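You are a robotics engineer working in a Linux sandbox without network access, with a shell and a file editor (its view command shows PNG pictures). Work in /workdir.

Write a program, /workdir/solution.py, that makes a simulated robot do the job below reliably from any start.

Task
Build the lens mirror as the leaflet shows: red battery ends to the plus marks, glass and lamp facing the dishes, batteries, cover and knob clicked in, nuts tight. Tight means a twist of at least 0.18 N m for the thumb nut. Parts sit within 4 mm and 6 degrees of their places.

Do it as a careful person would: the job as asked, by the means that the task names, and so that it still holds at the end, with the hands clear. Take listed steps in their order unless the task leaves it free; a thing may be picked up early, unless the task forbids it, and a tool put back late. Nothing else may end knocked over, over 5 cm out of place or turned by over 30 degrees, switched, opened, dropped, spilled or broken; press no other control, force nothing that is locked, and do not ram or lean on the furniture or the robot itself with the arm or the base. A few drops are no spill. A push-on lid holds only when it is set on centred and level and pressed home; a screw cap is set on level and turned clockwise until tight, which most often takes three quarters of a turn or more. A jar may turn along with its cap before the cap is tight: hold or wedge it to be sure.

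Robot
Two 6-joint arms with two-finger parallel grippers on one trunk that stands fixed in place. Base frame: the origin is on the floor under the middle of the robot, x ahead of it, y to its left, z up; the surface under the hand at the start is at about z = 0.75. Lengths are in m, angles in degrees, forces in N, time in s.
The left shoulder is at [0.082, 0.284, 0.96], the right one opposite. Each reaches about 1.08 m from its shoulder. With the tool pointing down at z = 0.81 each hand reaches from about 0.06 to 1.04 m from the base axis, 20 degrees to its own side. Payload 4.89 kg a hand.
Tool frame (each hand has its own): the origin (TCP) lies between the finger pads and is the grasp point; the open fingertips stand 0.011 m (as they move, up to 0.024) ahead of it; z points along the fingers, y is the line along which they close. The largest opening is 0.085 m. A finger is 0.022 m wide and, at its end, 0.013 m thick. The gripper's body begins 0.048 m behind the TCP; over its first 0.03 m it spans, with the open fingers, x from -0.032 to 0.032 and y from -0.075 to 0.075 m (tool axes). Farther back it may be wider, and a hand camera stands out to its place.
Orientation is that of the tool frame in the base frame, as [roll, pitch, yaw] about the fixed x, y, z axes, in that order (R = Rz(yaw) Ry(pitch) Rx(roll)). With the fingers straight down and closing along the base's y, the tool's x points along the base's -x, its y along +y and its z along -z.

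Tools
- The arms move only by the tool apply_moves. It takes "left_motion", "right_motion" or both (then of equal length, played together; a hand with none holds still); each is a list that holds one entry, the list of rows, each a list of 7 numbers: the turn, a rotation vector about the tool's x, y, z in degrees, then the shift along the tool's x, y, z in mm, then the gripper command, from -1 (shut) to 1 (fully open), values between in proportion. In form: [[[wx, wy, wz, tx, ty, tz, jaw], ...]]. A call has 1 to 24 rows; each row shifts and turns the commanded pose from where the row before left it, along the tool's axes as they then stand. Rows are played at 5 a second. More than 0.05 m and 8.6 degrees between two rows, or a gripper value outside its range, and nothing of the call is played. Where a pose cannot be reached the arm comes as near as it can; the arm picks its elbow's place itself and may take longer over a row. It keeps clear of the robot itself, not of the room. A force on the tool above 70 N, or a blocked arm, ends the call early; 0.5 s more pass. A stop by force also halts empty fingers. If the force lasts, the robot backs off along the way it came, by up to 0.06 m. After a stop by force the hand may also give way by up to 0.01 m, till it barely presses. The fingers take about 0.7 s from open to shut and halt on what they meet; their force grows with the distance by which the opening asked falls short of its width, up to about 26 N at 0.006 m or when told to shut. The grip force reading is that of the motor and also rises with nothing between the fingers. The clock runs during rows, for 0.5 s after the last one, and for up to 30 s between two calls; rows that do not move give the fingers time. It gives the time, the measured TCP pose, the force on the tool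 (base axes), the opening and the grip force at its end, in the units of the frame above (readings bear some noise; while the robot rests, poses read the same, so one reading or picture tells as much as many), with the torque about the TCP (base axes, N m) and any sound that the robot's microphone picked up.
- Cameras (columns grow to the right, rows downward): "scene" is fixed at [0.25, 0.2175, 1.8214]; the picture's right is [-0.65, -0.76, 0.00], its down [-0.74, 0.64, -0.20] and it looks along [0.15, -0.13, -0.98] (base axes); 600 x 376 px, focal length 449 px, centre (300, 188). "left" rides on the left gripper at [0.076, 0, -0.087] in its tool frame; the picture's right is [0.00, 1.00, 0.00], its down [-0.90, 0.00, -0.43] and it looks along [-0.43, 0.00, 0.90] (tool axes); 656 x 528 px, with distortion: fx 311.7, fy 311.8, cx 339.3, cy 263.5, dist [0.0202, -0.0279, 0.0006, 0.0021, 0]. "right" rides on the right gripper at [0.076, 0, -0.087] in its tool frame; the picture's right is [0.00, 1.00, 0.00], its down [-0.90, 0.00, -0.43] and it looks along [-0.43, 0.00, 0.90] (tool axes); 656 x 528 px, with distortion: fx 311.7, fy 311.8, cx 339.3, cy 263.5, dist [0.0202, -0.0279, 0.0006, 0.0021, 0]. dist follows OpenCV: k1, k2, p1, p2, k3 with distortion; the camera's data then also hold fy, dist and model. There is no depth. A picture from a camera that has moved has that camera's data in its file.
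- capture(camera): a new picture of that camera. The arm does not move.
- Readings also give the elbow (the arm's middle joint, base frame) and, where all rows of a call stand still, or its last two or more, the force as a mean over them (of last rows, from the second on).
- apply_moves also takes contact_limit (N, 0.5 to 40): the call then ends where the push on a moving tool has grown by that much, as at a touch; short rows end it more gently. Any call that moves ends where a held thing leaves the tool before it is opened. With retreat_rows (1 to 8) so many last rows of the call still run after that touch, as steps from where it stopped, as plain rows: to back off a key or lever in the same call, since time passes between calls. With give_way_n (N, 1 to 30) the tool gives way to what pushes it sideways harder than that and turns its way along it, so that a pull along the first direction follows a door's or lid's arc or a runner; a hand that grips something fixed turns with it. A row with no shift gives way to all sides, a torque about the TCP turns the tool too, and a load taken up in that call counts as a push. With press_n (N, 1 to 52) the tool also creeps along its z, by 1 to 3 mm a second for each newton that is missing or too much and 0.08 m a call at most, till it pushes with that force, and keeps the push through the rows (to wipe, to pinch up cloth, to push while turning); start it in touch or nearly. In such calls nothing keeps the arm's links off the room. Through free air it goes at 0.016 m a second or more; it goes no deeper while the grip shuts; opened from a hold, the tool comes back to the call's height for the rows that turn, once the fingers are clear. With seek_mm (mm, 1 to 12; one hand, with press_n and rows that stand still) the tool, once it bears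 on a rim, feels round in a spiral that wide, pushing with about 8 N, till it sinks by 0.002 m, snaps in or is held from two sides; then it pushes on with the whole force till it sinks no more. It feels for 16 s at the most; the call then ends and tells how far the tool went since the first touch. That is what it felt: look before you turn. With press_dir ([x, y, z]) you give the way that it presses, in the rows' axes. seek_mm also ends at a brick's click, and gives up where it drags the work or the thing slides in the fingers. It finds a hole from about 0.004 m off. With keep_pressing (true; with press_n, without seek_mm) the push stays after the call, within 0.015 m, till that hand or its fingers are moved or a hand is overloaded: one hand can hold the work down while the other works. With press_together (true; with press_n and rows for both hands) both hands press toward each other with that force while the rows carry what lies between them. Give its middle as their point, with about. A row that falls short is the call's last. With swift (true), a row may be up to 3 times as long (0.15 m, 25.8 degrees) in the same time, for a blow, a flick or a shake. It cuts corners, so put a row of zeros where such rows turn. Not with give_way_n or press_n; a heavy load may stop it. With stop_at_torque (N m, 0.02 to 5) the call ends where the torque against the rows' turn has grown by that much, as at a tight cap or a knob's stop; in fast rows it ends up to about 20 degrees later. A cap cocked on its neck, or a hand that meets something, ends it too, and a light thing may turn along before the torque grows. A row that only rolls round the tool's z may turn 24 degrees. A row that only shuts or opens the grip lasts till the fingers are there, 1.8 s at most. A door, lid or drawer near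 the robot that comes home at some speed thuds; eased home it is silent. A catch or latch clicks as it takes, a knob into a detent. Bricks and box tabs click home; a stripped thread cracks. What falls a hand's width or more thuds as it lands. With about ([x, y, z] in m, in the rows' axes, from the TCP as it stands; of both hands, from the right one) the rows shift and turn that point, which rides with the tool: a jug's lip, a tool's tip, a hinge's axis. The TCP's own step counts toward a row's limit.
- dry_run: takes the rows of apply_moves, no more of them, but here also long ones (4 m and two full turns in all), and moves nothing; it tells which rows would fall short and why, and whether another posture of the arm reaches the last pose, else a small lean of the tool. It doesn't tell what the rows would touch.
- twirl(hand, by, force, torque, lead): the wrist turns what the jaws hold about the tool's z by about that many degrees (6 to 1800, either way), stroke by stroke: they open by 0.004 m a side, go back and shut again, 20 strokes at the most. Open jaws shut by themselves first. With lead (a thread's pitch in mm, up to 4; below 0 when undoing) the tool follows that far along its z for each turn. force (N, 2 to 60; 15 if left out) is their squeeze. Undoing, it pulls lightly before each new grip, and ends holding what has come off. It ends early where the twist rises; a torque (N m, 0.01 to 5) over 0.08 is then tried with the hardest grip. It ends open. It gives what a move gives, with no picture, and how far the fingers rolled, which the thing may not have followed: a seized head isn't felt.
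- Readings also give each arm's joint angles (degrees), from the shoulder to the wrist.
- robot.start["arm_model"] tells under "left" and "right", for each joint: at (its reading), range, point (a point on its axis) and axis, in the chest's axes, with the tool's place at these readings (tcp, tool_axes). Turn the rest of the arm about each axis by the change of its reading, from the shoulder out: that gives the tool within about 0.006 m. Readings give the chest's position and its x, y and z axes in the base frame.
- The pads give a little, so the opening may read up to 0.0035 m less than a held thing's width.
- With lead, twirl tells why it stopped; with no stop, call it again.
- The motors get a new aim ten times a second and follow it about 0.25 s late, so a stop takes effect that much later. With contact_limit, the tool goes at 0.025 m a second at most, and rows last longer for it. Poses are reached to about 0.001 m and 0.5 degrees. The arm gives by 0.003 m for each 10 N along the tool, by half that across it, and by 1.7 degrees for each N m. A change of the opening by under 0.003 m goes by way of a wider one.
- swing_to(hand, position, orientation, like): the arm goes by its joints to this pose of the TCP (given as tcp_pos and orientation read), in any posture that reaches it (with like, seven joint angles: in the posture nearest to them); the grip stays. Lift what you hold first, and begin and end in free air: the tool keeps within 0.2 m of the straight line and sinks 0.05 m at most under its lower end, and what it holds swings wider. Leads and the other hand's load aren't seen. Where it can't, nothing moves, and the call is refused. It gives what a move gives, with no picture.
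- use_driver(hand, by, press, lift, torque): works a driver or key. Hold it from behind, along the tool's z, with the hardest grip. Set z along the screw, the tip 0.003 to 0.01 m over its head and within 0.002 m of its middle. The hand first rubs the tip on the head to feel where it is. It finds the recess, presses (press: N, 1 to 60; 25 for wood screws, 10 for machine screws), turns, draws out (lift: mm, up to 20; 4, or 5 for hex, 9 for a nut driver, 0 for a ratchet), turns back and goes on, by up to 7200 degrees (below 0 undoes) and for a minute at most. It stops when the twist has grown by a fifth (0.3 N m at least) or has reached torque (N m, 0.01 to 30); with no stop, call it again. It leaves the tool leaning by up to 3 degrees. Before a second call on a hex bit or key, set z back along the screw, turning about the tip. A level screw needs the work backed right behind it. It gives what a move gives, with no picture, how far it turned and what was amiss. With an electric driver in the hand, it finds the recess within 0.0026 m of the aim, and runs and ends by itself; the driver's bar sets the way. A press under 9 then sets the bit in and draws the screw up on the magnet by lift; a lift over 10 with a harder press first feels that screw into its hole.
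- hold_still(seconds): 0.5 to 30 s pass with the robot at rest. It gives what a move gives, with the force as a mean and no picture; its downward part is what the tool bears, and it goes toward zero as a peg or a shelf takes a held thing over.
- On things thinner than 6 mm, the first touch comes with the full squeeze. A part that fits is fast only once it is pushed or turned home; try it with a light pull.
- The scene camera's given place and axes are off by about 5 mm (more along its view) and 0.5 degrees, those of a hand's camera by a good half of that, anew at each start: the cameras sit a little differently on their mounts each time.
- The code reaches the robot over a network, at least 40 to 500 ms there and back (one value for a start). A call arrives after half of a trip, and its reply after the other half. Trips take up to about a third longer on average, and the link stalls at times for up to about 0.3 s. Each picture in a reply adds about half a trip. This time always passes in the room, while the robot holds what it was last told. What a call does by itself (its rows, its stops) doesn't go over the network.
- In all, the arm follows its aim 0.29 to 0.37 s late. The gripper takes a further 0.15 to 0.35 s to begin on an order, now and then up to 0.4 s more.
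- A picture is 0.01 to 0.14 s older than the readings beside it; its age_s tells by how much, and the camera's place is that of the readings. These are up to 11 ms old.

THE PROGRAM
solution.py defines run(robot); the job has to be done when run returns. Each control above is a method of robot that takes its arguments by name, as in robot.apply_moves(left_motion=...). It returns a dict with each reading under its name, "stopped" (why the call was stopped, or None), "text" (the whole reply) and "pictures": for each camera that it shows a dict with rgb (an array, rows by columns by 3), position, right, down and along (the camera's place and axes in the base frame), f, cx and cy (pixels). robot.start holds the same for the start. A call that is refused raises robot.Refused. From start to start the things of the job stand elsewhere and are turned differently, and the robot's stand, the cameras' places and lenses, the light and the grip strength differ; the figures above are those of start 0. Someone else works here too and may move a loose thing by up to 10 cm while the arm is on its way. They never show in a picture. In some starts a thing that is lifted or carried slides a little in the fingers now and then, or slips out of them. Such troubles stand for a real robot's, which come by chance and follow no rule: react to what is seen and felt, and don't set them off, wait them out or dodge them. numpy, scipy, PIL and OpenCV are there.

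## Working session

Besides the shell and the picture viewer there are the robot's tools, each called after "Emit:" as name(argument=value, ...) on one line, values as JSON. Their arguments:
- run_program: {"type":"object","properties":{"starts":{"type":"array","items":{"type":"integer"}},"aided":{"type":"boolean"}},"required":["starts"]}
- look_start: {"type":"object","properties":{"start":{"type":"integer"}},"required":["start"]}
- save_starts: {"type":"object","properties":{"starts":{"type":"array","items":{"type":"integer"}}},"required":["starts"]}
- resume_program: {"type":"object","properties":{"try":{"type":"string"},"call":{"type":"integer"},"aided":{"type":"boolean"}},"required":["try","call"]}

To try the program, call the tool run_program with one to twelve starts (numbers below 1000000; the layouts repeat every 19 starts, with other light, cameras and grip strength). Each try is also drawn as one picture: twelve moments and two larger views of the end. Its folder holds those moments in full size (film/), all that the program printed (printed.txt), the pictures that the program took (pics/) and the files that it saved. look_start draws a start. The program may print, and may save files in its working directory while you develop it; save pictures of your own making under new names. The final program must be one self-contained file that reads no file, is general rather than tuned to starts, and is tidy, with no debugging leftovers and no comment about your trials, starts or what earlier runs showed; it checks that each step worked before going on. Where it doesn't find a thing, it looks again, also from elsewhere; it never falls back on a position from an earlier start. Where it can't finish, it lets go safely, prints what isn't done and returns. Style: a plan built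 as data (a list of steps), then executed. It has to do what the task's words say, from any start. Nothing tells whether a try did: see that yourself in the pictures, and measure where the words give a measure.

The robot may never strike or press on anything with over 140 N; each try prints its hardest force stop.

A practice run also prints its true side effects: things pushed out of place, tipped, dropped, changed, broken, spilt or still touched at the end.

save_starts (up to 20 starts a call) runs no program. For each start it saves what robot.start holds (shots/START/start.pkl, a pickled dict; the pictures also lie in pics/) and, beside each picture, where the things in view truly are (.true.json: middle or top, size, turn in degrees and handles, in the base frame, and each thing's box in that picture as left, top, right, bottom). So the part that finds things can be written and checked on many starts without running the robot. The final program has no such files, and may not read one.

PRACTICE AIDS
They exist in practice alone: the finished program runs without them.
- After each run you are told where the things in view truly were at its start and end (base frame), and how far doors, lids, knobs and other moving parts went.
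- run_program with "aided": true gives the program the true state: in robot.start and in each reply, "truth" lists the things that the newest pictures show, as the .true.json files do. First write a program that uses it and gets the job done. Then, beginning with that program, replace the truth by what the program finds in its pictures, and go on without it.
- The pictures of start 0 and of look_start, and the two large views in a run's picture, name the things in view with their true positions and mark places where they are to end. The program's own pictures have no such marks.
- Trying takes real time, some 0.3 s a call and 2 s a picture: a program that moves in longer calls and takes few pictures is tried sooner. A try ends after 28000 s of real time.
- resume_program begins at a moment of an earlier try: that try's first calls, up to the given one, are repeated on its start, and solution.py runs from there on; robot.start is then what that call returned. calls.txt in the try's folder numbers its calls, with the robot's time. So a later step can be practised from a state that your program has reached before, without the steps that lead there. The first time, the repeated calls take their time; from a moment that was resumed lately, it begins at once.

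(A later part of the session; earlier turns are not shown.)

```bash
cd /workdir; cat src/a_geometry.py src/b1_parts.py
```

```text
"""Builds the lens mirror of the leaflet with a two-armed robot.

The hand cameras are calibrated on the mirror's foot, every part is found by fitting its model to the edges in
several pictures, and the steps of PLAN are then carried out and checked one after the other.
"""
import contextlib
import functools
import heapq
import itertools
from dataclasses import dataclass, field
from typing import Callable

import cv2
import numpy as np
from scipy import ndimage
from scipy.optimize import least_squares
from scipy.spatial.transform import Rotation

MM = 0.001
UP = np.array([0.0, 0.0, 1.0])


# ---------------------------------------------------------------------------------------------------------------
# Poses (4 x 4 matrices) and convex solids
# ---------------------------------------------------------------------------------------------------------------

def shift(x=0.0, y=0.0, z=0.0):
    pose = np.eye(4)
    pose[:3, 3] = x, y, z
    return pose


def turned(vector):
    """The turn by a rotation vector, in radians."""
    pose = np.eye(4)
    pose[:3, :3] = cv2.Rodrigues(np.asarray(vector, float))[0]
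    return pose


def turn(axis, degrees):
    return turned(np.radians(degrees) * np.eye(3)['xyz'.index(axis)])


def turn_vector(pose):
    return Rotation.from_matrix(pose[:3, :3]).as_rotvec()


def at(position, pose):
    """The orientation of a pose, put at another position."""
    pose = pose.copy()
    pose[:3, 3] = position
    return pose


def with_axes(position, axes):
    """The pose at a position whose x, y and z axes are, as nearly as can be, the given ones."""
    return at(position, turned(Rotation.from_matrix(np.transpose(axes)).as_rotvec()))


def inverse(pose):
    return at(-pose[:3, :3].T @ pose[:3, 3], at(0.0, pose).T)


def carry(pose, points):
    return points @ pose[:3, :3].T + pose[:3, 3]


def unit(vectors):
    return vectors / (np.linalg.norm(vectors, axis=-1, keepdims=True) + 1e-12)


def angle_between(a, b):
    return float(np.degrees(np.arccos(np.clip(unit(a) @ unit(b), -1.0, 1.0))))


def distance(a, b):
    return float(np.linalg.norm(a[:3, 3] - b[:3, 3]))


def heading(pose):
    """The direction of a pose's x axis seen from above, in degrees."""
    return float(np.degrees(np.arctan2(pose[1, 0] - pose[0, 1], pose[0, 0] + pose[1, 1])))


def apart(a, b):
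    """The angle between two poses, in degrees."""
    return float(np.degrees(np.linalg.norm(turn_vector(inverse(a) @ b))))


def raised(pose, height):
    return shift(z=height) @ pose


def sweep(start, goal, shares, spin=None, bend=0.0):
    """Poses on the way from start to goal, turning by `spin` degrees about the vertical and bulging by a vector."""
    spin = heading(goal @ inverse(start)) if spin is None else spin
    rest = turn_vector(inverse(start) @ turn('z', -spin) @ goal)
    return [at(start[:3, 3] + share * ((goal - start)[:3, 3] + 4 * (1 - share) * bend),
               turn('z', share * spin) @ start @ turned(share * rest)) for share in shares]


def circle(radius, x=0.0, y=0.0, sides=40):
    angles = np.linspace(0.0, 2 * np.pi, sides, endpoint=False)
    return np.c_[x + radius * np.cos(angles), y + radius * np.sin(angles)]


def rectangle(x0, x1, y0, y1, radius=0.0):
    corners = np.array([(x1 - radius, y1 - radius), (x0 + radius, y1 - radius),
                        (x0 + radius, y0 + radius), (x1 - radius, y0 + radius)], float)
    if not radius:
        return corners
    arcs = np.radians(90 * np.arange(4)[:, None] + np.linspace(0, 90, 4))
    return (corners[:, None] + radius * np.stack([np.cos(arcs), np.sin(arcs)], -1)).reshape(-1, 2)


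def loop(outline, z, frame=np.eye(4)):
    """An outline in mm at the height z of a frame, as points in m."""
    return carry(frame, np.c_[outline, np.full(len(outline), z)] * MM)


class Solid:
    """A convex body: its corners, and its faces as rows of outward normal and offset."""

    def __init__(self, corners, faces):
        self.corners, self.faces = corners, faces
        self.low, self.high = corners.min(0), corners.max(0)

    def moved(self, pose):
        normals = self.faces[:, :3] @ pose[:3, :3].T
        return Solid(carry(pose, self.corners), np.c_[normals, self.faces[:, 3] + normals @ pose[:3, 3]])

    def clearance(self, points):
        """How far the points are outside, at least."""
        return (points @ self.faces[:, :3].T - self.faces[:, 3]).max(-1)

    def hides(self, eye, points, margin=0.0):
        """Which of the points the body, grown by a margin, hides from the eye."""
        outside = self.faces[:, :3] @ eye - self.faces[:, 3] - margin
        rate = (points - eye) @ self.faces[:, :3].T
        crossing = -outside / np.where(np.abs(rate) < 1e-12, 1e-12, rate)
        enter = np.where(rate < 0, crossing, 0.0).max(1)
        leave = np.where(rate >= 0, crossing, 1.0).min(1)
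        return enter < np.minimum(leave, 1.0)

    def skin(self, spacing):
        """Points on the surface, about that far apart."""
        low, high = np.split(self.corners, 2)
        rim = np.r_[0, np.cumsum(np.linalg.norm(np.roll(low, -1, 0) - low, axis=1))]
        stops = np.linspace(0, rim[-1], int(np.ceil(rim[-1] / spacing)), endpoint=False)
        ring = np.stack([np.interp(stops, rim, np.r_[column, column[0]]) for column in low.T], 1)
        ring = np.r_[ring, low] if len(low) == 4 else ring
        rise, middle = high[0] - low[0], low.mean(0)
        walls = [ring + share * rise for share in np.linspace(0, 1, int(np.ceil(np.linalg.norm(rise) / spacing)) + 1)]
        shares = np.arange(0, 1, spacing / np.linalg.norm(ring - middle, axis=1).max())[1:]
        lid = np.vstack([middle] + [middle + share * (ring[::2] - middle) for share in shares])
        return np.vstack(walls + [lid, lid + rise])


def prism(outline, z0, z1, frame=np.eye(4)):
    """A convex outline in mm, drawn out from z0 to z1 along the z axis of a frame."""
    sides = np.roll(outline, -1, 0) - outline
    normals = unit(np.c_[sides[:, 1], -sides[:, 0]])
    walls = np.c_[normals, np.zeros(len(outline)), (normals * outline).sum(1) * MM]
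    faces = np.r_[walls, [[0, 0, 1, z1 * MM], [0, 0, -1, -z0 * MM]]]
    return Solid(np.r_[loop(outline, z0), loop(outline, z1)], faces).moved(frame)


def box(x0, x1, y0, y1, z0, z1, frame=np.eye(4)):
    return prism(rectangle(x0, x1, *sorted((y0, y1))), z0, z1, frame)


def clearances(points, radii, solids, limit):
    """How far a set of balls keeps from each solid that it comes nearer to than a limit."""
    lows, highs = points - (radii[:, None] + limit), points + (radii[:, None] + limit)
    low, high = lows.min(0), highs.max(0)
    found = []
    for solid in solids:
        if (solid.low < high).all() and (solid.high > low).all():
            near = ((highs > solid.low) & (lows < solid.high)).all(1)
            found.append((solid.clearance(points[near]) - radii[near]).min(initial=limit))
    return np.array([gap for gap in found if gap < limit])


# ---------------------------------------------------------------------------------------------------------------
# The kit. Sizes are in mm; each part's frame lies as the foot's does once the part is built in: x points from
# the dishes to the batteries, z up, and the foot's origin is the middle of its top.
# ---------------------------------------------------------------------------------------------------------------

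ALONG_X = turn('y', 90)
ALONG_Y = turn('x', -90)
HALF_TURN = turn('z', 180)
EITHER_WAY = (np.eye(4), HALF_TURN)
SPINS = tuple(turn('z', angle) for angle in range(0, 360, 15))
BOARD_TOP, TABLE_TOP = -27.5 * MM, -33.5 * MM


@dataclass
class Grip:
    """A way to hold a part from above, closing along its y (or its x), with the fingertips at the height `tips`.

    The hand may slide across the line of closing, lean about it (degrees) and stay a little higher.
    """
    width: float
    tips: float
    along_x: bool = False
    middle: float = 0.0
    slides: tuple = (0,)
    leans: tuple = (0, 12, -12, 24, -24, 36, -36, 48, -48)
    lifts: tuple = (0, 1.5, 3)
    builds: bool = True


@dataclass(eq=False)
class Kind:
    """A kind of part, as the cameras and the fingers meet it.

    body: its solids, each with the tone (see View.tone) in which it stands out, or None if it does not.
    marks: closed lines on it, each with the tone that is stronger inside of it.
    grips: the ways to hold it. Those that do not build only serve to lay it somewhere else.
    twins: the turns about z that leave it the same.
    rolls: whether it is round about x.
    lookalikes: the turns about z by which it may be mistaken at first sight.
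    tell: a tone, and points of which one has it; they help to tell the part from its lookalikes.
    racks: the places in which it stands on the board, if it does not lie about.
    righted: for a part that has fallen over, the kind that it is after a quarter turn, and its pose in that one's frame.
    """
    name: str
    body: list
    marks: list = field(default_factory=list)
    grips: list = field(default_factory=list)
    twins: tuple = (np.eye(4),)
    rolls: bool = False
    lookalikes: tuple = (np.eye(4),)
    tell: tuple = ()
    racks: tuple = ()
    righted: tuple = ()

    @property
    def proper(self):
        """The kind that it is when it has not fallen over."""
        return self.righted[0].proper if self.righted else self

    def solids(self, pose):
        return [solid.moved(pose) for solid, _ in self.body]

    def corners(self, pose=np.eye(4)):
        return carry(pose, np.vstack([solid.corners for solid, _ in self.body]))

    def skin(self):
        return np.vstack([solid.skin(6 * MM) for solid, _ in self.body])

    def upright(self, pose):
        """The same pose, with the z axis of a part that rolls turned as far up as it goes."""
        return pose @ turn('x', np.degrees(np.arctan2(-pose[2, 1], pose[2, 2]))) if self.rolls else pose


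def place(x, y, z, yaw=0):
    return shift(x * MM, y * MM, z * MM) @ turn('z', yaw)


def dish(colour):
    return Kind(f'{colour} dish', [(prism(circle(18.7), -7.6, 7.4), colour)], [(loop(circle(16.6), 7.4), 'dark')],
                [Grip(38, -0.5)], SPINS)


FOOT_SOLIDS = [prism(rectangle(-69, 8, -92, 92, 14), -27.5, 0), box(62, 69, -60, 60, -27.5, 0),
               prism(rectangle(-69, 69, 37, 92, 14), -27.5, 0), prism(rectangle(-69, 69, -92, -37, 14), -27.5, 0),
               box(8, 62, -37, 37, -27.5, -12)]
FOOT = Kind('foot', [(prism(rectangle(-69, 69, -92, 92, 14), -27.5, 0), None)],
            [(loop(circle(23.4, -42, 48), 0), 'blue'), (loop(circle(23.4, -42, -48), 0), 'teal'),
             (loop(rectangle(-14.3, 6.3, 62.7, 81.3), 0), 'dark'),
             (loop(rectangle(-14.3, 6.3, -81.3, -62.7), 0), 'dark'),
             (loop(rectangle(7.9, 62, -37.1, 37.1), 0), 'dark')])
BATTERY = Kind('battery', [(prism(circle(6.8, sides=32), -24, 24, ALONG_X), 'warm')],
               [(loop(circle(6.85, sides=32), 11.7, ALONG_X), 'any')],
               [Grip(14, -3.5, slides=(0, 6, -6, 12, -12), lifts=(0, 1.5)),
                Grip(14, -3.5, slides=(18, -18, 24, -24), lifts=(0, 1.5), builds=False),
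                Grip(50, -3.5, along_x=True, slides=(0, 6, -6), builds=False)],
               rolls=True, lookalikes=EITHER_WAY, tell=('red', (18, 0, 0)))
COVER = Kind('cover', [(box(-30, 30, -40, 40, 2.3, 4), 'grey'), (box(-15, 15, -5.5, 5.5, 4, 15.2), None),
                       (box(-26, 26, -36, 36, 0, 2.3), None)],
             [(loop(rectangle(-14.7, 14.7, -5.3, 5.3), 15.2), 'light')],
             [Grip(12, 6.5), Grip(30, 6.5, along_x=True)], EITHER_WAY)
KNOB = Kind('knob', [(prism(circle(10.9), -7.2, 6.4), 'warm')], [], [Grip(22, -3.5)], SPINS)
BLUE_DISH, GREEN_DISH = dish('blue'), dish('green')
POST = Kind('post', [(prism(rectangle(-10, 10, -9, 9, 1.8), 0, 161.5), 'teal'),
                     (prism(circle(3, 0, 4, 12), 161.5, 187), None)],
            [(loop(rectangle(-4.5, 4.5, -161.5, -85), -9, ALONG_Y), 'dark')],
            [Grip(20, 125, along_x=True, leans=(0, 12, -12))],
            lookalikes=EITHER_WAY, racks=(place(95, 185, -23.5), place(95, 255, -23.5)))
MIRROR = Kind('mirror', [(prism(circle(59.4, sides=72), -5.8, 5.8, ALONG_X), 'any'),
                         (box(-4, 4, 59.4, 70, -10.4, 10.4), 'dark'), (box(-4, 4, -70, -59.4, -10.4, 10.4), 'dark')],
              [(loop(circle(54, sides=72), -5.8, ALONG_X), 'any')],
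              [Grip(12, 21, along_x=True, leans=(0, 12, -12))],
              lookalikes=EITHER_WAY, racks=(place(95, -212, 35.7),))
BAR = Kind('lamp bar', [(prism(rectangle(-13, 13, -88, 88, 6), -6.8, 6.7), 'teal'),
                        (box(-16.8, -13, -57.2, 57.2, -5, 4.4), 'light')],
           [(loop(circle(4.3, 0, y), 6.7), 'dark') for y in (-76, 76)],
           [Grip(30, -4.5, along_x=True, middle=-2, slides=(0, 15, -15, 30, -30), lifts=(0, 1.5, 3, 4.5, 6)),
            Grip(30, -3, along_x=True, middle=-2, slides=(45, -45, 60, -60), builds=False)],
           lookalikes=EITHER_WAY, tell=('warm', (-15, 0, 2)))
NUT = Kind('nut', [(prism(circle(12.8), -3, 6.4), 'dark'), (prism(circle(8, sides=16), -7, -3), None)],
           [(loop(circle(3.2), 6.4), 'dark')], [Grip(25.5, -3.5)], SPINS)

# Parts that have slipped from the fingers and fallen over. The hand leans far to take them, and far the other way
# to set them down.
X_UP = turn('y', -90)
FALLEN_POST = Kind('post', [(prism(rectangle(-9.5, 9.5, -9.5, 9.5, 1.8), -80.7, 80.7, ALONG_X), 'teal'),
                            (prism(circle(7, sides=8), 80.7, 106.2, ALONG_X), None)], [],
                   [Grip(19, -8, slides=(10, -5, 25), leans=(48, 36, 60)),
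                    Grip(19, -11, slides=(60,), leans=(90, 78, 66)),
                    Grip(19, -7, slides=(0, 20, -20, 40, -40), builds=False)],
                   lookalikes=EITHER_WAY, tell=('dark', (95, 4, 0), (95, -4, 0), (95, 0, 4), (95, 0, -4)),
                   righted=(POST, place(0, 0, 80.7) @ X_UP))
FLAT_MIRROR = Kind('mirror', [(prism(circle(59.4, sides=72), -5.8, 5.8), 'any'),
                              (box(59.4, 70, -10.4, 10.4, -4, 4), 'dark'), (box(-70, -59.4, -10.4, 10.4, -4, 4), 'dark')],
                   [], [Grip(20.8, -4.3, slides=(70,), leans=(48, 36), lifts=(0, 1.5)),
                        Grip(20.8, -4.3, slides=(71, -71), leans=(0,), lifts=(0, 1.5), builds=False)], EITHER_WAY,
                   lookalikes=tuple(turn('z', angle) for angle in range(0, 180, 5)), tell=('dark', (65, 0, 4)),
                   righted=(MIRROR, X_UP @ turn('z', 90)))
NUT_ON_RIM = Kind('nut', [(prism(circle(12.8), -3, 6.4, ALONG_X), 'dark'),
                          (prism(circle(8, sides=16), -7, -3, ALONG_X), 'dark')], [],
                  [Grip(25.5, -11, slides=(10.5,), leans=(50, 56), lifts=(0,)), Grip(25.5, -6, slides=(2,), builds=False)],
                  rolls=True, lookalikes=(np.eye(4), place(3.4, 0, 0, 180)), righted=(NUT, X_UP))
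NUT_ON_HEAD = Kind('nut', [NUT.body[0], (prism(circle(8, sides=16), 6.4, 10.4), None)], [],
                   [Grip(25.5, -1.5, slides=(-1,), leans=(50, 56), lifts=(0, 1)), Grip(25.5, -1, builds=False)],
                   righted=(NUT_ON_RIM, place(3.4, 0, 0) @ X_UP))

BOARD = box(-118, 138, -308, 308, -33.5, -27.5)
TABLE = box(-1000, 1000, -1500, 1500, -100, -33.5)
LEAFLET_AT_NEAREST = box(0, 20, -400, 400, 0, 310, place(200, 0, -33.5) @ turn('y', 26))
KNOB_SHAFT = prism(circle(3, -42, 0, 12), 0, 10)
BOARD_FITTINGS = [prism(rectangle(77, 113, 164, 276, 4), -27.5, -2), prism(rectangle(82, 108, -260, -164, 4), -27.5, -9.5),
                  *(box(x - 3, x + 3, y - 11, y + 11, -27.5, -17) for x in (-89, -53) for y in (187, 231, 275))]


def ground(points):
    """The height of the foot, the board or the table under the points."""
    solids = FOOT_SOLIDS + [BOARD]
    over = [((points[..., :2] > solid.low[:2]) & (points[..., :2] < solid.high[:2])).all(-1) for solid in solids]
    return np.select(over, [solid.high[2] for solid in solids], TABLE_TOP)
```

```bash
cd /workdir; cat src/b2_hand.py src/c_vision.py
```

```text
# ---------------------------------------------------------------------------------------------------------------
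# The hand's shape, in the tool frame
# ---------------------------------------------------------------------------------------------------------------

WIDEST = 85 * MM
POINTING_DOWN = turn('y', 180)
LINK_RADIUS = 65 * MM
BODY = [box(-24, 24, -30, 30, -70, -48), prism(circle(38, sides=16), -200, -70),
        box(-53, -28, -19, 19, -119, -82), box(36, 97, -17, 17, -125, -83)]


def tip_reach(gap):
    """How far the fingertips stand ahead of the TCP: they swing forward as they close."""
    return np.sqrt(0.0571 ** 2 - (gap / 2 - 0.0049) ** 2) - 0.033


def finger_solids(gap):
    """Both fingers (pad, knuckle, inner and outer link), and the palm."""
    half, tip = gap / 2 / MM, tip_reach(gap) / MM
    solids = []
    for side in (1, -1):
        solids += [box(-11, 11, side * half, side * (half + 13), tip - 38, tip),
                   box(-20, 20, side * (half + 1), side * (half + 32), tip - 60, tip - 36),
                   box(-20, 20, side * 8, side * 60, -95, tip - 60),
                   box(-20, 20, side * 58, side * 75, -93, -33)]
    return solids + [box(-32, 32, -42, 42, -110, -66)]


@functools.cache
def hand_balls(gap):
    """Points on the hand, and the room that each needs: little at the fingertips, more further up."""
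    solids = finger_solids(gap)[:-1] + BODY
    points = np.vstack([solid.skin(5 * MM if solid.high[2] > -0.02 else 9 * MM) for solid in solids])
    return points, np.interp(tip_reach(gap) - points[:, 2], [0.015, 0.06, 0.1], [0.0, 3 * MM, 6 * MM])


def holds(kind):
    """All the ways to hold a kind of part: (the grip, the tool's pose in the part's frame, how awkward it is)."""
    spins = SPINS if kind.twins is SPINS else EITHER_WAY
    for rank, grip in enumerate(kind.grips):
        for lean, slide, spin, lift in itertools.product(grip.leans, grip.slides, spins, grip.lifts):
            dip = 11 * np.sin(np.radians(lean))
            tips = place(slide - dip, 0, grip.tips + lift + abs(dip)) @ turn('y', lean) @ POINTING_DOWN
            tool = place(grip.middle, 0, 0, 90 * grip.along_x) @ spin @ tips @ shift(z=-tip_reach(grip.width * MM))
            yield grip, tool, 0.4 * rank + (lean / 24) ** 2 + 0.025 * abs(lean) + 0.02 * abs(slide) + lift


# ---------------------------------------------------------------------------------------------------------------
# Pictures, and fitting a part's model to the edges in them
# ---------------------------------------------------------------------------------------------------------------

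# What each tone makes of a colour's shares of red, green and blue, and of its brightness.
TONES = {'warm': (1, 0, -1, 0), 'red': (1, -1, 0, 0), 'teal': (-1, 1, 0, 0), 'green': (-0.5, 1, -0.5, 0),
         'blue': (-0.5, -0.5, 1, 0), 'grey': (-2, 0, 2, -0.4), 'dark': (0, 0, 0, -1.5), 'light': (0, 0, 0, 1.5)}


def camera_pose(picture):
    return with_axes(picture['position'], [picture['right'], picture['down'], picture['along']])


class View:
    """A picture of a hand camera that sits at `mount` on the tool, taken with the fingers a gap apart."""

    def __init__(self, picture, mount, gap):
        self.given, self.mount, self.gap = camera_pose(picture), mount, gap
        self.focal = np.array([picture['f'], picture.get('fy', picture['f'])], float)
        self.centre = np.array([picture['cx'], picture['cy']], float)
        self.distortion = np.array(picture.get('dist', np.zeros(5)), float)
        self.pixels = np.ascontiguousarray(picture['rgb'], np.uint8)
        sample = self.pixels[::4, ::4].reshape(-1, 3).astype(float)
        brightness = sample.sum(1)
        self.white = np.median(sample[brightness >= np.percentile(brightness, 55)], 0).astype(np.float32) + 1
        self.place(np.eye(4), np.eye(4))

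    def place(self, frame, error):
        """Applies a calibration: `frame` takes the arm's base to the foot, `error` corrects the camera's mount."""
        self.pose = frame @ self.given @ error
        self.eye = self.pose[:3, 3]
        self.tool = frame @ self.given @ inverse(self.mount)
        self.fingers = [solid.moved(self.tool) for solid in finger_solids(self.gap)]
        return self

    def plane(self, points):
        """The points on the undistorted picture plane."""
        local = (points - self.eye) @ self.pose[:3, :3]
        return local[..., :2] / np.maximum(local[..., 2:], 1e-3)

    def project(self, points):
        x, y = np.moveaxis(np.clip(self.plane(points), -1.3, 1.3), -1, 0)
        k1, k2, p1, p2, k3 = self.distortion
        square = x * x + y * y
        gain = 1 + square * (k1 + square * (k2 + square * k3))
        bent = np.stack([x * gain + 2 * p1 * x * y + p2 * (square + 2 * x * x),
                         y * gain + p1 * (square + 2 * y * y) + 2 * p2 * x * y], -1)
        return bent * self.focal + self.centre

    def rays(self, pixels):
        matrix = np.array([[self.focal[0], 0, self.centre[0]], [0, self.focal[1], self.centre[1]], [0, 0, 1]])
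        flat = cv2.undistortPoints(np.asarray(pixels, float).reshape(-1, 1, 2), matrix, self.distortion)[:, 0]
        return unit(np.c_[flat, np.ones(len(flat))] @ self.pose[:3, :3].T)

    def frames(self, points):
        """Which points lie well inside the picture, away from the corners where the lens model is poor."""
        pixels = self.project(points)
        inside = ((pixels > 5) & (pixels < np.array(self.pixels.shape[1::-1]) - 6)).all(-1)
        return inside & (np.linalg.norm(self.plane(points), axis=-1) < 0.95)

    def sees(self, points, blockers, margin=1.5 * MM):
        seen = self.frames(points)
        if seen.any():
            low, high = np.minimum(points.min(0), self.eye) - margin, np.maximum(points.max(0), self.eye) + margin
            for solid in itertools.chain(self.fingers, blockers):
                if (solid.low < high).all() and (solid.high > low).all():
                    ends = points + unit(self.eye - points) * 4 * margin
                    seen &= ~solid.hides(self.eye, ends, margin)
        return seen

    def mask(self, blockers):
        """1 for the pixels that neither the fingers nor the blockers cover."""
        mask = np.ones(self.pixels.shape[:2], np.uint8)
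        for solid in itertools.chain(self.fingers, blockers):
            cv2.fillConvexPoly(mask, cv2.convexHull(np.round(self.project(solid.corners)).astype(np.int32)), 0)
        return cv2.erode(mask, np.ones((3, 3), np.uint8))

    def colours(self, pixels):
        """Colours at sub-pixel places (rows by columns by 2), as shares of the picture's bright background."""
        x0, y0 = np.maximum(np.floor(pixels.min((0, 1))).astype(int) - 3, 0)
        x1, y1 = np.ceil(pixels.max((0, 1))).astype(int) + 4
        patch = self.pixels[y0:y1, x0:x1].astype(np.float32) / self.white
        grid = (pixels - (x0, y0)).astype(np.float32)
        return np.maximum(cv2.remap(patch, grid, None, cv2.INTER_CUBIC, borderMode=cv2.BORDER_REPLICATE), 0.0)

    @staticmethod
    def tone(colours, name):
        """How strongly colours have a tone: about 0 on the table and 1 on a part of that tone."""
        red, green, blue = np.moveaxis(colours, -1, 0)
        total = red + green + blue + 0.15
        on_red, on_green, on_blue, on_light = TONES[name]
        return (on_red * red + on_green * green + on_blue * blue) * 3 / total + on_light * np.log(total / 3)


def model_lines(kind, pose, view):
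    """The closed lines of a part in a view, in the part's frame: (points, tone, the solid that they outline)."""
    for solid, tone in kind.body:
        if tone:
            flat = view.plane(carry(pose, solid.corners)).astype(np.float32)
            yield solid.corners[cv2.convexHull(flat, returnPoints=False).ravel()], tone, solid
    for points, tone in kind.marks:
        yield points, tone, None


def line_samples(points, pose, view):
    """Points along a closed line, evenly spread in the view, with the line's outward normals there."""
    closed = np.r_[points, points[:1]]
    pixels = view.project(carry(pose, closed))
    length = np.r_[0, np.cumsum(np.linalg.norm(np.diff(pixels, axis=0), axis=1))]
    stops = np.linspace(0, length[-1], int(np.clip(length[-1] / 2.5, 8, 140)), endpoint=False) + 0.4
    samples, ahead = (np.stack([np.interp(stops + lead, length, column) for column in closed.T], 1) for lead in (0, 0.2))
    tangent = unit(view.project(carry(pose, ahead)) - view.project(carry(pose, samples)))
    winding = np.sign((pixels[:-1, 0] * pixels[1:, 1] - pixels[1:, 0] * pixels[:-1, 1]).sum())
    return samples, winding * np.c_[tangent[:, 1], -tangent[:, 0]]


def edge_offsets(view, pixels, normals, tone, reach):
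    """How far along each normal the picture's edge lies, within a reach in pixels; NaN where there is none."""
    steps = np.arange(-reach - 2.5, reach + 2.6, 0.5)
    colours = view.colours(pixels[:, None] + steps[:, None] * normals[:, None])
    if tone == 'any':
        strength = 1.5 * np.linalg.norm(ndimage.gaussian_filter1d(np.log(colours + 0.1), 1.5, 1, order=1), axis=-1)
    else:
        strength = -ndimage.gaussian_filter1d(View.tone(colours, tone), 1.5, 1, order=1)
    peaks = (strength[:, 5:-5] >= strength[:, 4:-6]) & (strength[:, 5:-5] >= strength[:, 6:-4])
    merit = np.sqrt(np.maximum(strength[:, 5:-5], 0)) * peaks * np.exp(-0.5 * (steps[5:-5] / (1.2 * reach)) ** 2)
    best, rows = merit.argmax(1) + 5, np.arange(len(pixels))
    found = (merit.max(1) > 0) & (strength[rows, best] > 0.022)
    window = colours[rows[:, None], best[:, None] + np.arange(-4, 5)]
    step = window[:, -1] - window[:, 0]
    slope = np.maximum((np.diff(window, axis=1) * step[:, None]).sum(-1), 0) ** 2 + 1e-12
    fine = (slope * np.arange(-3.5, 4)).sum(1) / slope.sum(1) * 0.5
    return np.where(found, steps[best] + fine, np.nan)


def match_edges(kind, pose, view, blockers, reach):
    """The visible points of a part's lines (in its frame), their normals and the edges' pixels (NaN if none)."""
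    eye = carry(inverse(pose), view.eye)
    matches = [(np.zeros((0, 3)), np.zeros((0, 2)), np.zeros((0, 2)))]
    if not view.frames(kind.corners(pose)).any():
        return matches[0]
    for points, tone, outlined in model_lines(kind, pose, view):
        samples, normals = line_samples(points, pose, view)
        seen = view.sees(carry(pose, samples), blockers)
        for solid, _ in kind.body:
            if solid is not outlined:
                seen &= ~solid.hides(eye, samples + unit(eye - samples) * 0.5 * MM, -0.05 * MM)
        if seen.any():
            samples, normals = samples[seen], normals[seen]
            pixels = view.project(carry(pose, samples))
            matches.append((samples, normals, pixels + edge_offsets(view, pixels, normals, tone, reach)[:, None] * normals))
    return tuple(np.vstack(column) for column in zip(*matches))


@dataclass
class Fit:
    """A fitted pose, with the number of model points in view and of those that lie on an edge, for each view."""
    pose: np.ndarray
    seen: np.ndarray
    matched: np.ndarray

    @property
    def share(self):
        return self.matched.sum() / max(self.seen.sum(), 25)

    @property
    def score(self):
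        return 2 * self.matched.sum() - self.seen.sum()


def likeliest(fits):
    """The first of some fits, unless another is clearly better."""
    best = max(fits, key=lambda found: found.score)
    return best if best.score > fits[0].score + 5 + 0.25 * fits[0].seen.sum() else fits[0]


def fit(kind, pose, views, blockers, doubt, reaches=(6, 3, 2, 1.5), pivot=None):
    """Moves a pose until the part's lines lie on the views' edges.

    doubt: how far the pose may be off along (mm) and about (degrees) the axes of the pivot, else of the part.
    """
    scale = np.r_[np.array(doubt[:3]) * MM, np.radians(doubt[3:])] + 1e-9
    pivot = pose if pivot is None else pivot
    local = inverse(pivot) @ pose

    def changed(change):
        return pivot @ at(change[:3], turned(change[3:])) @ local

    def misses(change, matches):
        moved = changed(change)
        return np.concatenate([((view.project(carry(moved, samples)) - edges) * normals).sum(1)
                               for view, (samples, normals, edges) in zip(views, matches)])

    change = np.zeros(6)
    for reach in reaches:
        matches = [match_edges(kind, changed(change), view, blockers, reach) for view in views]
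        base = misses(change, matches)
        found = np.isfinite(base)
        slopes = np.stack([misses(change + nudge, matches) - base for nudge in 1e-5 * np.eye(6)], 1)[found] / 1e-5 * scale
        step = np.zeros(6)
        for softness in np.geomspace(reach, max(0.5, reach / 4), 5):
            weights = 0.5 / (1 + ((base[found] + slopes @ step) / softness) ** 2) ** 2
            step = np.linalg.solve((slopes.T * weights) @ slopes + np.eye(6), -(slopes.T * weights) @ base[found] - change / scale)
        change = change + step * scale
    counts = np.array([len(samples) for samples, _, _ in matches])
    close = np.split(np.abs(misses(change, matches)) < 0.9, np.cumsum(counts)[:-1])
    pose = kind.upright(changed(change)) if pivot is pose else changed(change)
    return Fit(pose, counts, np.array([part.sum() for part in close]))


def calibrate(frame, views, blockers):
    """Fits an arm's frame and the error of its camera's mount to the foot in that camera's views."""
    doubt = np.r_[0.02, 0.02, 0.02, 0.2, [4 * MM] * 3, [0.01] * 3]

    def unpack(values):
        return at(values[:3], turned(values[3] * UP)) @ frame, at(values[4:7], turned(values[7:]))

    def misses(values, matches):
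        moved, error = unpack(values)
        rows = []
        for view, (samples, normals, edges) in zip(views, matches):
            back = view.pose @ inverse(moved @ view.given @ error)
            rows.append(((view.project(carry(back, samples)) - edges) * normals).sum(1))
        return np.r_[np.nan_to_num(np.concatenate(rows)), 0.5 * values / doubt]

    values = np.zeros(len(doubt))
    for reach in (14, 9, 5, 3, 2, 1.5):
        matches = [match_edges(FOOT, np.eye(4), view.place(*unpack(values)), blockers, reach) for view in views]
        values = least_squares(misses, values, args=(matches,), loss='cauchy', f_scale=max(0.35, reach / 5),
                               x_scale=doubt, max_nfev=12).x
    return unpack(values)
```

```bash
cd /workdir; cat src/d_search.py src/e_arm.py
```

```text
# ---------------------------------------------------------------------------------------------------------------
# Searching the pictures
# ---------------------------------------------------------------------------------------------------------------

CELL = 2 * MM
GRID = np.stack(np.meshgrid(np.arange(-0.22, 0.34, CELL), np.arange(-0.54, 0.56, CELL), indexing='ij'), -1)
GOOD_SHARE = 0.5


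def overhead(views, blockers, height):
    """The views merged into one picture of the grid from above, at the given heights; gaps are filled from beside."""
    points = np.dstack([GRID, np.broadcast_to(height, GRID.shape[:2])])
    total, weights = np.zeros(points.shape), np.zeros(points.shape[:2])
    for view in views:
        pixels = view.project(points).astype(np.float32)
        seen = view.frames(points) * cv2.remap(view.mask(blockers), pixels, None, cv2.INTER_NEAREST)
        weight = seen * (view.eye[2] - height) ** 4 / ((points - view.eye) ** 2).sum(-1) ** 3
        total += weight[..., None] * cv2.remap(view.pixels, pixels, None, cv2.INTER_LINEAR) / view.white
        weights += weight
    nearest = ndimage.distance_transform_edt(weights == 0, return_distances=False, return_indices=True)
    return (total / (weights[..., None] + 1e-12))[tuple(nearest)].astype(np.float32)


def likely_places(tones, shape, yaws, count):
    """The places where a shape (a picture in grid cells, about its middle) stands out on all its four sides."""
    middle = (len(shape) - 1) / 2
    rim = shape - cv2.erode(shape, np.ones((9, 9)))
    around = cv2.dilate(shape, np.ones((9, 9))) - cv2.dilate(shape, np.ones((3, 3)))
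    rows, columns = (np.indices(shape.shape) - middle) / np.ptp(np.argwhere(shape), axis=0)[:, None, None]
    sides = rows > abs(columns), -rows > abs(columns), columns > abs(rows), -columns > abs(rows)
    kernels = [(rim * side / (rim * side).sum() - around * side / (around * side).sum()) for side in sides]
    responses = []
    for yaw in yaws:
        spin = cv2.getRotationMatrix2D((middle, middle), yaw, 1)
        contrasts = [cv2.filter2D(tones, -1, cv2.warpAffine(kernel, spin, shape.shape)) for kernel in kernels]
        responses.append(np.mean(np.tanh(np.array(contrasts) / 0.3) + 0.2 * np.tanh(contrasts), 0))
    best, turns = np.max(responses, 0), np.argmax(responses, 0)
    peaks = np.argwhere((best == ndimage.maximum_filter(best, 11)) & (best > 0.3))
    return [shift(*GRID[row, column]) @ turn('z', yaws[turns[row, column]])
            for row, column in sorted(peaks, key=lambda peak: -best[tuple(peak)])[:count]]


def footprint(corners):
    """The outline of some corners, seen from above, as a picture in grid cells."""
    half = int(np.linalg.norm(corners[:, :2], axis=1).max() / CELL) + 7
    shape = np.zeros((2 * half + 1, 2 * half + 1), np.float32)
    return cv2.fillConvexPoly(shape, cv2.convexHull(np.round(corners[:, 1::-1] / CELL + half).astype(np.int32)), 1.0)


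def find_foot(views):
    """The pose of the foot in the view that shows it best, from its blue and its green ring; None if none does."""
    ring = footprint(loop(circle(23), 0))
    ring -= cv2.erode(ring, np.ones((5, 5)))
    fits = []
    for view in views:
        picture = overhead([view], [], 0.0)
        blues, greens = (likely_places(3 * View.tone(picture, tone), ring, [0], 24) for tone in ('blue', 'teal'))
        for blue, green in itertools.product(blues, greens):
            if abs(distance(blue, green) - 96 * MM) < 10 * MM:
                across = (blue - green)[:3, 3]
                rings = at((blue + green)[:3, 3] / 2, turned(np.arctan2(-across[0], across[1]) * UP))
                fits.append(fit(FOOT, rings @ place(42, 0, 0), [view], [], (10, 10, 3, 0, 0, 5), (6, 4, 3, 2)))
    best = max(fits, key=lambda found: found.score, default=None)
    return best.pose if best and best.share > 0.7 and best.matched.sum() > 100 else None


def best_views(kind, pose, views, blockers, count=5):
    """The views that show most of a part, and show it largest."""
    points = carry(pose, kind.skin[::max(1, len(kind.skin) // 30)])
    merits = [view.sees(points, blockers).mean() / np.linalg.norm(view.eye - points.mean(0)) for view in views]
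    return [views[index] for index in np.argsort(merits)[::-1][:count] if merits[index] > 0.3 * max(merits)]


def tone_at(point, tone, views, blockers):
    """The mean tone of a point in the views that see it."""
    tones = [View.tone(view.colours(view.project(point[None, None])), tone)[0, 0]
             for view in views if view.sees(point[None], blockers, 0.0)[0]]
    return float(np.mean(tones)) if tones else 0.0


def best_fit(kind, guesses, views, blockers, doubt):
    """Fits a part that is roughly at one of some poses, or at one that looks like it."""
    views = best_views(kind, guesses[0], views, blockers)
    if not views:
        return None
    rough = max((fit(kind, guess, views, blockers, doubt, (8, 5, 4, 3)) for guess in guesses), key=lambda found: found.share)
    if rough.share < 0.4 * GOOD_SHARE:
        return None
    fits = [fit(kind, kind.upright(rough.pose @ way), views, blockers, doubt, (4, 2.5, 1.5)) for way in kind.lookalikes]

    def merit(found):
        points = [carry(found.pose, np.array(point) * MM) for point in kind.tell[1:]]
        return found.share + max((tone_at(point, kind.tell[0], views, blockers) for point in points), default=0)

    return max(fits, key=merit)


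def ways_to_lie(kind, spot):
    """The poses in which a part may lie at a spot: level, or tipped over the edge of the board or the foot."""
    points = carry(spot, kind.skin)
    heights = ground(points)
    tips = [np.eye(4)]
    if np.ptp(heights):
        downhill = unit(((heights.mean() - heights) @ (points - points.mean(0))) * (1, 1, 0))
        slope = np.arctan2(np.ptp(heights), np.ptp(points @ downhill))
        tips += [turned(np.cross(UP, downhill) * min(slope * gain, 0.7)) for gain in (1.3, 2.5)]
    poses = [at(spot[:3, 3], tip @ spot) for tip in tips]
    return [raised(pose, np.percentile(heights - carry(pose, kind.skin)[:, 2], 97)) for pose in poses]


def rests(kind, pose, solids):
    """Whether a part at this pose lies on the ground or on one of some solids, and not in the air or in the table."""
    points = carry(pose, kind.skin)
    heights = points[:, 2] - ground(points)
    touches = heights.min() < 5 * MM or len(clearances(points, np.zeros(len(points)), solids, 3 * MM))
    return touches and np.percentile(heights, 20) > -6 * MM


def likely_spots(kind, views, blockers, count):
    """The places on the ground where something has the shape of a kind of part, and its tone or just its outline."""
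    solid, tone = kind.body[0]
    height = (solid.low[2] + solid.high[2]) / 2 - kind.corners()[:, 2].min()
    picture, shape = overhead(views, blockers, ground(GRID) + height), footprint(solid.corners)
    if tone == 'any':
        edges = sum(ndimage.gaussian_gradient_magnitude(plane, 1) for plane in np.log(picture + 0.1).T).T
        return likely_places(np.minimum(8 * edges, 1), shape - cv2.erode(shape, np.ones((5, 5))), [0], count)
    yaws = [0] if kind.twins is SPINS else range(0, 180, 6)
    return likely_places(View.tone(picture, tone), shape, yaws, count)


def likely_rods(kind, views, blockers):
    """For each long thing of a part's tone, lying or leaning, the poses that the part might have there.

    Such a thing is made of the points in space that have the tone in the views that see them.
    """
    solid, tone = kind.body[0]
    heights = np.arange(TABLE_TOP + CELL, 0.17, 3 * CELL)
    points = np.stack(np.meshgrid(GRID[::3, 0, 0], GRID[0, ::3, 1], heights, indexing='ij'), -1)
    votes = np.zeros(points.shape[:3])
    for view in views:
        verdicts = np.where(View.tone(view.pixels / view.white, tone) > 0.3, 1, -1.5) * view.mask(blockers)
        inside = view.frames(points)
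        votes[inside] += verdicts[tuple(np.round(view.project(points[inside])).astype(int).T[::-1])]
    labels, _ = ndimage.label(votes >= 2, np.ones((3, 3, 3)))
    length, lengthwise = (solid.high - solid.low).max(), np.eye(4) if kind.righted else turn('z', 90)
    for label in np.flatnonzero(np.bincount(labels.ravel()) > 60)[1:]:
        rod = points[labels == label]
        along = np.linalg.svd(rod - rod.mean(0), full_matrices=False)[2][0]
        across = unit(np.cross(UP + 1e-3, along))
        ends = np.percentile((rod - rod.mean(0)) @ along, [1, 99])
        if 0.6 * length < np.ptp(ends) < 1.5 * length:
            frame = with_axes(rod.mean(0), [along, across, np.cross(along, across)])
            yield [frame @ shift(middle) @ turn('x', roll) @ lengthwise
                   for middle in (ends.mean(), ends[0] + length / 2, ends[1] - length / 2)
                   for roll in ((0, 30, -30) if kind.righted else (0, 30, -30, 60, -60, 90))]


def find_parts(kind, views, blockers, count, places):
    """The fits that may be parts of a kind, of which `count` are sought: in some places, or wherever they lie."""
    guesses = []
    if kind in (BAR, FALLEN_POST):
        guesses += likely_rods(kind, views, blockers)
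    if not kind.racks and kind is not FALLEN_POST:
        guesses += [ways_to_lie(kind, spot) for spot in likely_spots(kind, views, blockers, count + 8)]
    solids = blockers + FOOT_SOLIDS
    lying = [best_fit(kind, poses, views, solids, (5, 5, 4, 15, 15, 8)) for poses in guesses]
    fits = [best_fit(kind, [pose], views, solids, (4, 4, 3, 3, 3, 3)) for pose in places]
    fits += [found for found in lying if found and rests(kind, found.pose, solids)]
    return [found for found in fits if found and found.share > GOOD_SHARE and np.count_nonzero(found.matched > 10) > 1]


def print_points(views):
    """Points in space of the fine print and other details that two of the views have in common."""
    features = []
    for view in views:
        marks, looks = cv2.SIFT_create(1200).detectAndCompute(cv2.cvtColor(view.pixels, cv2.COLOR_RGB2GRAY), view.mask([]))
        if len(marks) > 10:
            features.append((view.eye, view.rays([mark.pt for mark in marks]), looks))
    points = [np.zeros((0, 3))]
    for (eye, rays, looks), (other_eye, other_rays, other_looks) in itertools.combinations(features, 2):
        pairs = [(best.queryIdx, best.trainIdx) for best, second in cv2.BFMatcher().knnMatch(looks, other_looks, 2)
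                 if best.distance < 0.85 * second.distance]
        first, second = np.array(pairs, int).reshape(-1, 2).T
        normals = np.cross(rays[first], other_rays[second])
        sines = np.linalg.norm(normals, axis=1) + 1e-9
        lengths = (np.cross(other_eye - eye, other_rays[second]) * normals).sum(1) / sines ** 2
        meet = (np.abs(normals @ (other_eye - eye)) / sines < 2 * MM) & (sines > 0.15) & (lengths > 0.05)
        points.append((eye + lengths[:, None] * rays[first])[meet])
    return np.vstack(points)


def find_leaflet(views):
    """The leaflet that stands behind the board, leaning back, as a solid; None if it is not to be made out."""
    points = print_points(views)
    points = points[(points[:, 0] > 0.15) & (points[:, 2] > TABLE_TOP + 15 * MM) & (points[:, 2] < 0.28)]
    points = np.unique(np.round(points / (2 * MM)), axis=0) * 2 * MM
    frames = [turn('z', yaw) @ turn('y', lean) for yaw in range(-40, 41) for lean in range(18, 35, 2)]
    depths = np.array([frame[:3, 0] for frame in frames]) @ points.T
    bins = np.arange(0, 0.8, 2 * MM)
    votes = ndimage.uniform_filter1d(np.array([np.histogram(row, bins)[0] for row in depths], float), 3) * 3
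    if votes.max() < 15:
        return None
    best, depth = np.unravel_index(votes.argmax(), votes.shape)
    frame = frames[best] @ shift(bins[depth] + MM)
    local = carry(inverse(frame), points) / MM
    left, right = np.percentile(local[np.abs(local[:, 0]) < 4, 1], [2, 98])
    unseen = max(420 - (right - left), 30)
    low, high = ((z - frame[2, 3]) / frame[2, 2] / MM for z in (TABLE_TOP, 0.245))
    return box(-4, 15, left - unseen, right + unseen, low, high, frame)


# ---------------------------------------------------------------------------------------------------------------
# The arms
# ---------------------------------------------------------------------------------------------------------------

MOST_ROWS = 24


class Trouble(Exception):
    """Something did not go as it should; the step has to be begun anew."""


class Missing(Trouble):
    """A part is nowhere to be found."""


class OutOfReach(Trouble):
    """An arm could not follow its rows."""


def eased(start, goal, spin=None, bend=0.0):
    """The rows' poses for a move through free air (see sweep) that eases in and out."""
    spin = heading(goal @ inverse(start)) if spin is None else spin
    way = np.hypot(distance(start, goal), 4 * np.linalg.norm(bend))
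    length = max(way / (45 * MM), (abs(spin) + apart(turn('z', spin) @ start, goal)) / 8)
    count = int(np.ceil(length - 0.002)) + (2 if length > 0.25 else 0)
    paces = np.minimum(np.minimum(np.arange(count) + 1, count - np.arange(count)), 3)
    return sweep(start, goal, np.cumsum(paces) / paces.sum(), spin, bend)


class Links:
    """An arm's chain of joints, from the robot's own model of it. Poses are in the base frame."""

    def __init__(self, start, side):
        model = start['arm_model'][side]
        self.live = np.ptp(model['range'], axis=1) > 0
        self.rest, self.limits, self.points, self.axes = (np.array(model[key], float)[self.live]
                                                          for key in ('at', 'range', 'point', 'axis'))
        self.chest = with_axes(start['chest position'], start['chest axes'])
        self.tool = with_axes(model['tcp'], model['tool_axes'])

    def chain(self, joints):
        """The tool's pose, and each joint's point and axis."""
        pose, points, axes = self.chest, [], []
        for point, axis, angle in zip(self.points, self.axes, np.radians(joints - self.rest)):
            points.append(carry(pose, point))
            axes.append(pose[:3, :3] @ axis)
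            spin = turned(axis * angle)
            pose = pose @ at(point - spin[:3, :3] @ point, spin)
        return pose @ self.tool, np.array(points), np.array(axes)

    def solve(self, goal, joints, anyhow=True):
        """The joint angles for a pose, near the given ones; None where it is out of reach.

        anyhow: whether it is a goal that the arm may get to by any way. A goal keeps further from the joints' ends
        than a pose on the way, so that there is always a way back from it.
        """
        low, high = (self.limits + np.array([1, -1]) * (5 if anyhow else 3)).T
        for _ in range(16):
            tool, points, axes = self.chain(joints)
            error = np.r_[(goal - tool)[:3, 3], turn_vector(goal @ inverse(tool))]
            if np.abs(error).max() < 2 * MM:
                if anyhow:
                    joints = np.r_[joints[:-1], (joints[-1] + 180) % 360 - 180]
                return joints if ((joints > low) & (joints < high)).all() else None
            slopes = np.c_[np.cross(axes, tool[:3, 3] - points), axes]
            step = np.degrees(np.linalg.solve(slopes @ slopes.T + 1e-4 * np.eye(6), slopes @ error))
            joints = joints + step / max(1.0, np.abs(step[:-1]).max() / 25)
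        return None

    def forearm(self, joints):
        """Points along the forearm and the wrist."""
        tool, points, _ = self.chain(joints)
        line = np.vstack([points[2:5], carry(tool, np.array([0, 0, -0.24]))])
        return np.vstack([np.linspace(a, b, 5) for a, b in zip(line, line[1:])])


class Arm:
    """An arm with its hand and camera. Its poses are in the foot's frame, as far as that is known."""

    def __init__(self, robot, side):
        self.robot, self.side = robot, side
        self.outward = 1 if side == 'left' else -1
        self.links = Links(robot.start, side)
        self.frame, self.camera_error = np.eye(4), np.eye(4)
        self.offset, self.shots = np.zeros(3), []
        self.sounds = ''
        self.read(robot.start)
        self.opening = WIDEST
        self.mount = inverse(self.pose) @ camera_pose(robot.start['pictures'][side])

    @property
    def pose(self):
        return self.frame @ self.reading

    @property
    def home(self):
        """Where the hand waits, out of the other one's way."""
        return self.frame @ shift(0.42, 0.56 * self.outward, 1.1) @ POINTING_DOWN

    def read(self, reply):
        angles = Rotation.from_euler('xyz', reply[f'{self.side}_orientation'], degrees=True)
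        self.reading = at(reply[f'{self.side}_tcp_pos'] + self.offset, turned(angles.as_rotvec()))
        self.joints = np.array(reply[f'{self.side}_joint angles'], float)[self.links.live]
        self.gap, self.torque = reply[f'{self.side}_finger_gap'], np.array(reply[f'{self.side}_ft_torque'])
        self.sounds += ''.join(line for line in reply['text'].splitlines() if line.startswith('heard'))
        return reply

    def joints_for(self, pose, joints=None):
        """The joint angles for a pose: on the way from the given ones, or else by any way."""
        return self.links.solve(inverse(self.frame) @ pose, self.joints if joints is None else joints, joints is None)

    def ask(self, control, **arguments):
        try:
            return getattr(self.robot, control)(**arguments)
        except self.robot.Refused as refusal:
            raise Trouble(f'{control} was refused: {refusal}') from refusal

    def capture(self):
        view = View(self.ask('capture', camera=self.side)['pictures'][self.side], self.mount, self.gap)
        self.shots.append((self.reading, view.tool))
        return view.place(self.frame, self.camera_error)

    def align(self):
        """Makes the pose readings agree with the camera's places, by an offset of the readings and one of the mount."""
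        slopes = np.vstack([np.c_[reading[:3, :3], np.eye(3)] for reading, _ in self.shots] + [0.1 * np.eye(6)])
        misses = np.concatenate([(tool - reading)[:3, 3] for reading, tool in self.shots] + [np.zeros(6)])
        on_tool, self.offset = np.linalg.lstsq(slopes, misses, rcond=None)[0].reshape(2, 3)
        self.mount, self.reading = shift(*on_tool) @ self.mount, shift(*self.offset) @ self.reading

    def motion(self, start, poses):
        """The argument that takes the tool from a start through some poses, a row for each."""
        jaw = float(np.clip(2 * self.opening / WIDEST - 1, -1, 1))
        changes = [inverse(a) @ b for a, b in zip([start] + poses, poses)]
        rows = [[*np.degrees(turn_vector(change)).tolist(), *(change[:3, 3] / MM).tolist(), jaw] for change in changes]
        return {f'{self.side}_motion': [rows]}

    def can_follow(self, poses):
        """Asks the robot whether the tool could go through some poses."""
        picks = np.unique(np.linspace(0, len(poses) - 1, MOST_ROWS).round().astype(int))
        reply = self.ask('dry_run', **self.motion(self.pose, [poses[pick] for pick in picks]))
        return 'fall short' not in reply['text']

    def play(self, poses, **options):
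        """Takes the tool through some poses. Returns why it was stopped or fell short, or None."""
        start = self.pose
        for first in range(0, len(poses), MOST_ROWS):
            batch = poses[first:first + MOST_ROWS]
            reply = self.read(self.ask('apply_moves', **self.motion(start, batch), **options))
            if 'out of reach' in reply['text']:
                raise OutOfReach(f'the {self.side} hand did not reach its aim')
            if reply['stopped']:
                return reply['stopped']
            start = batch[-1]
        return None

    def glide(self, poses, rest=0):
        """Goes through free air, and then rests for some rows."""
        stopped = self.play(poses + (poses[-1:] or [self.pose]) * rest)
        if stopped:
            raise Trouble(f'the {self.side} hand was stopped on its way ({stopped})')

    def go_to(self, goal, rest=0):
        self.glide(eased(self.pose, goal), rest)

    def settle(self, goal):
        """Goes to a goal close by, and corrects until it stands there well."""
        self.go_to(goal, rest=2)
        for _ in range(3):
            if distance(self.pose, goal) < 0.4 * MM and apart(self.pose, goal) < 0.3:
                break
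            self.glide(sweep(self.pose, goal, [0.65]), rest=2)

    def feel(self, goal, force, pace):
        """Goes straight towards a goal, by `pace` a row, until it touches something. Returns whether it did."""
        count = int(np.ceil(distance(self.pose, goal) / pace)) + 1
        return bool(self.play(sweep(self.pose, goal, np.arange(1, count + 1) / count), contact_limit=force))

    def lower(self, depth, force, pace):
        return self.feel(raised(self.pose, -depth), force, pace)

    def press(self, force, **options):
        """Pushes straight down with a force."""
        self.play([self.pose] * 6, press_n=force, press_dir=(-self.pose[2, :3]).tolist(), **options)

    def rise(self, height):
        """Goes straight up. Returns whether something held it back."""
        return self.feel(raised(self.pose, height), 12, 5 * MM)

    def twirl(self, degrees, pitch, torque):
        """Turns a nut clockwise, stroke by stroke. Returns how far the fingers rolled, and why they stopped."""
        reply = self.read(self.ask('twirl', hand=self.side, by=degrees, lead=pitch / MM, torque=torque))
        self.opening = self.gap
        return reply['fingers rolled'], reply['stopped']

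    def wring(self, degrees, torque):
        """Turns the hand clockwise, a little at a time, until it feels a twist. Returns the greatest twist it felt."""
        readings, most = [0.0, 0.0], 0.0
        for _ in range(degrees // 3):
            self.glide([self.pose @ turn('z', 3)], rest=2)
            readings.append(self.torque[2])
            most = max(most, np.mean(readings[-3:]))
            if most >= torque:
                break
        return most

    def set_opening(self, opening):
        if opening != self.opening:
            self.opening = opening
            self.play([self.pose])
```

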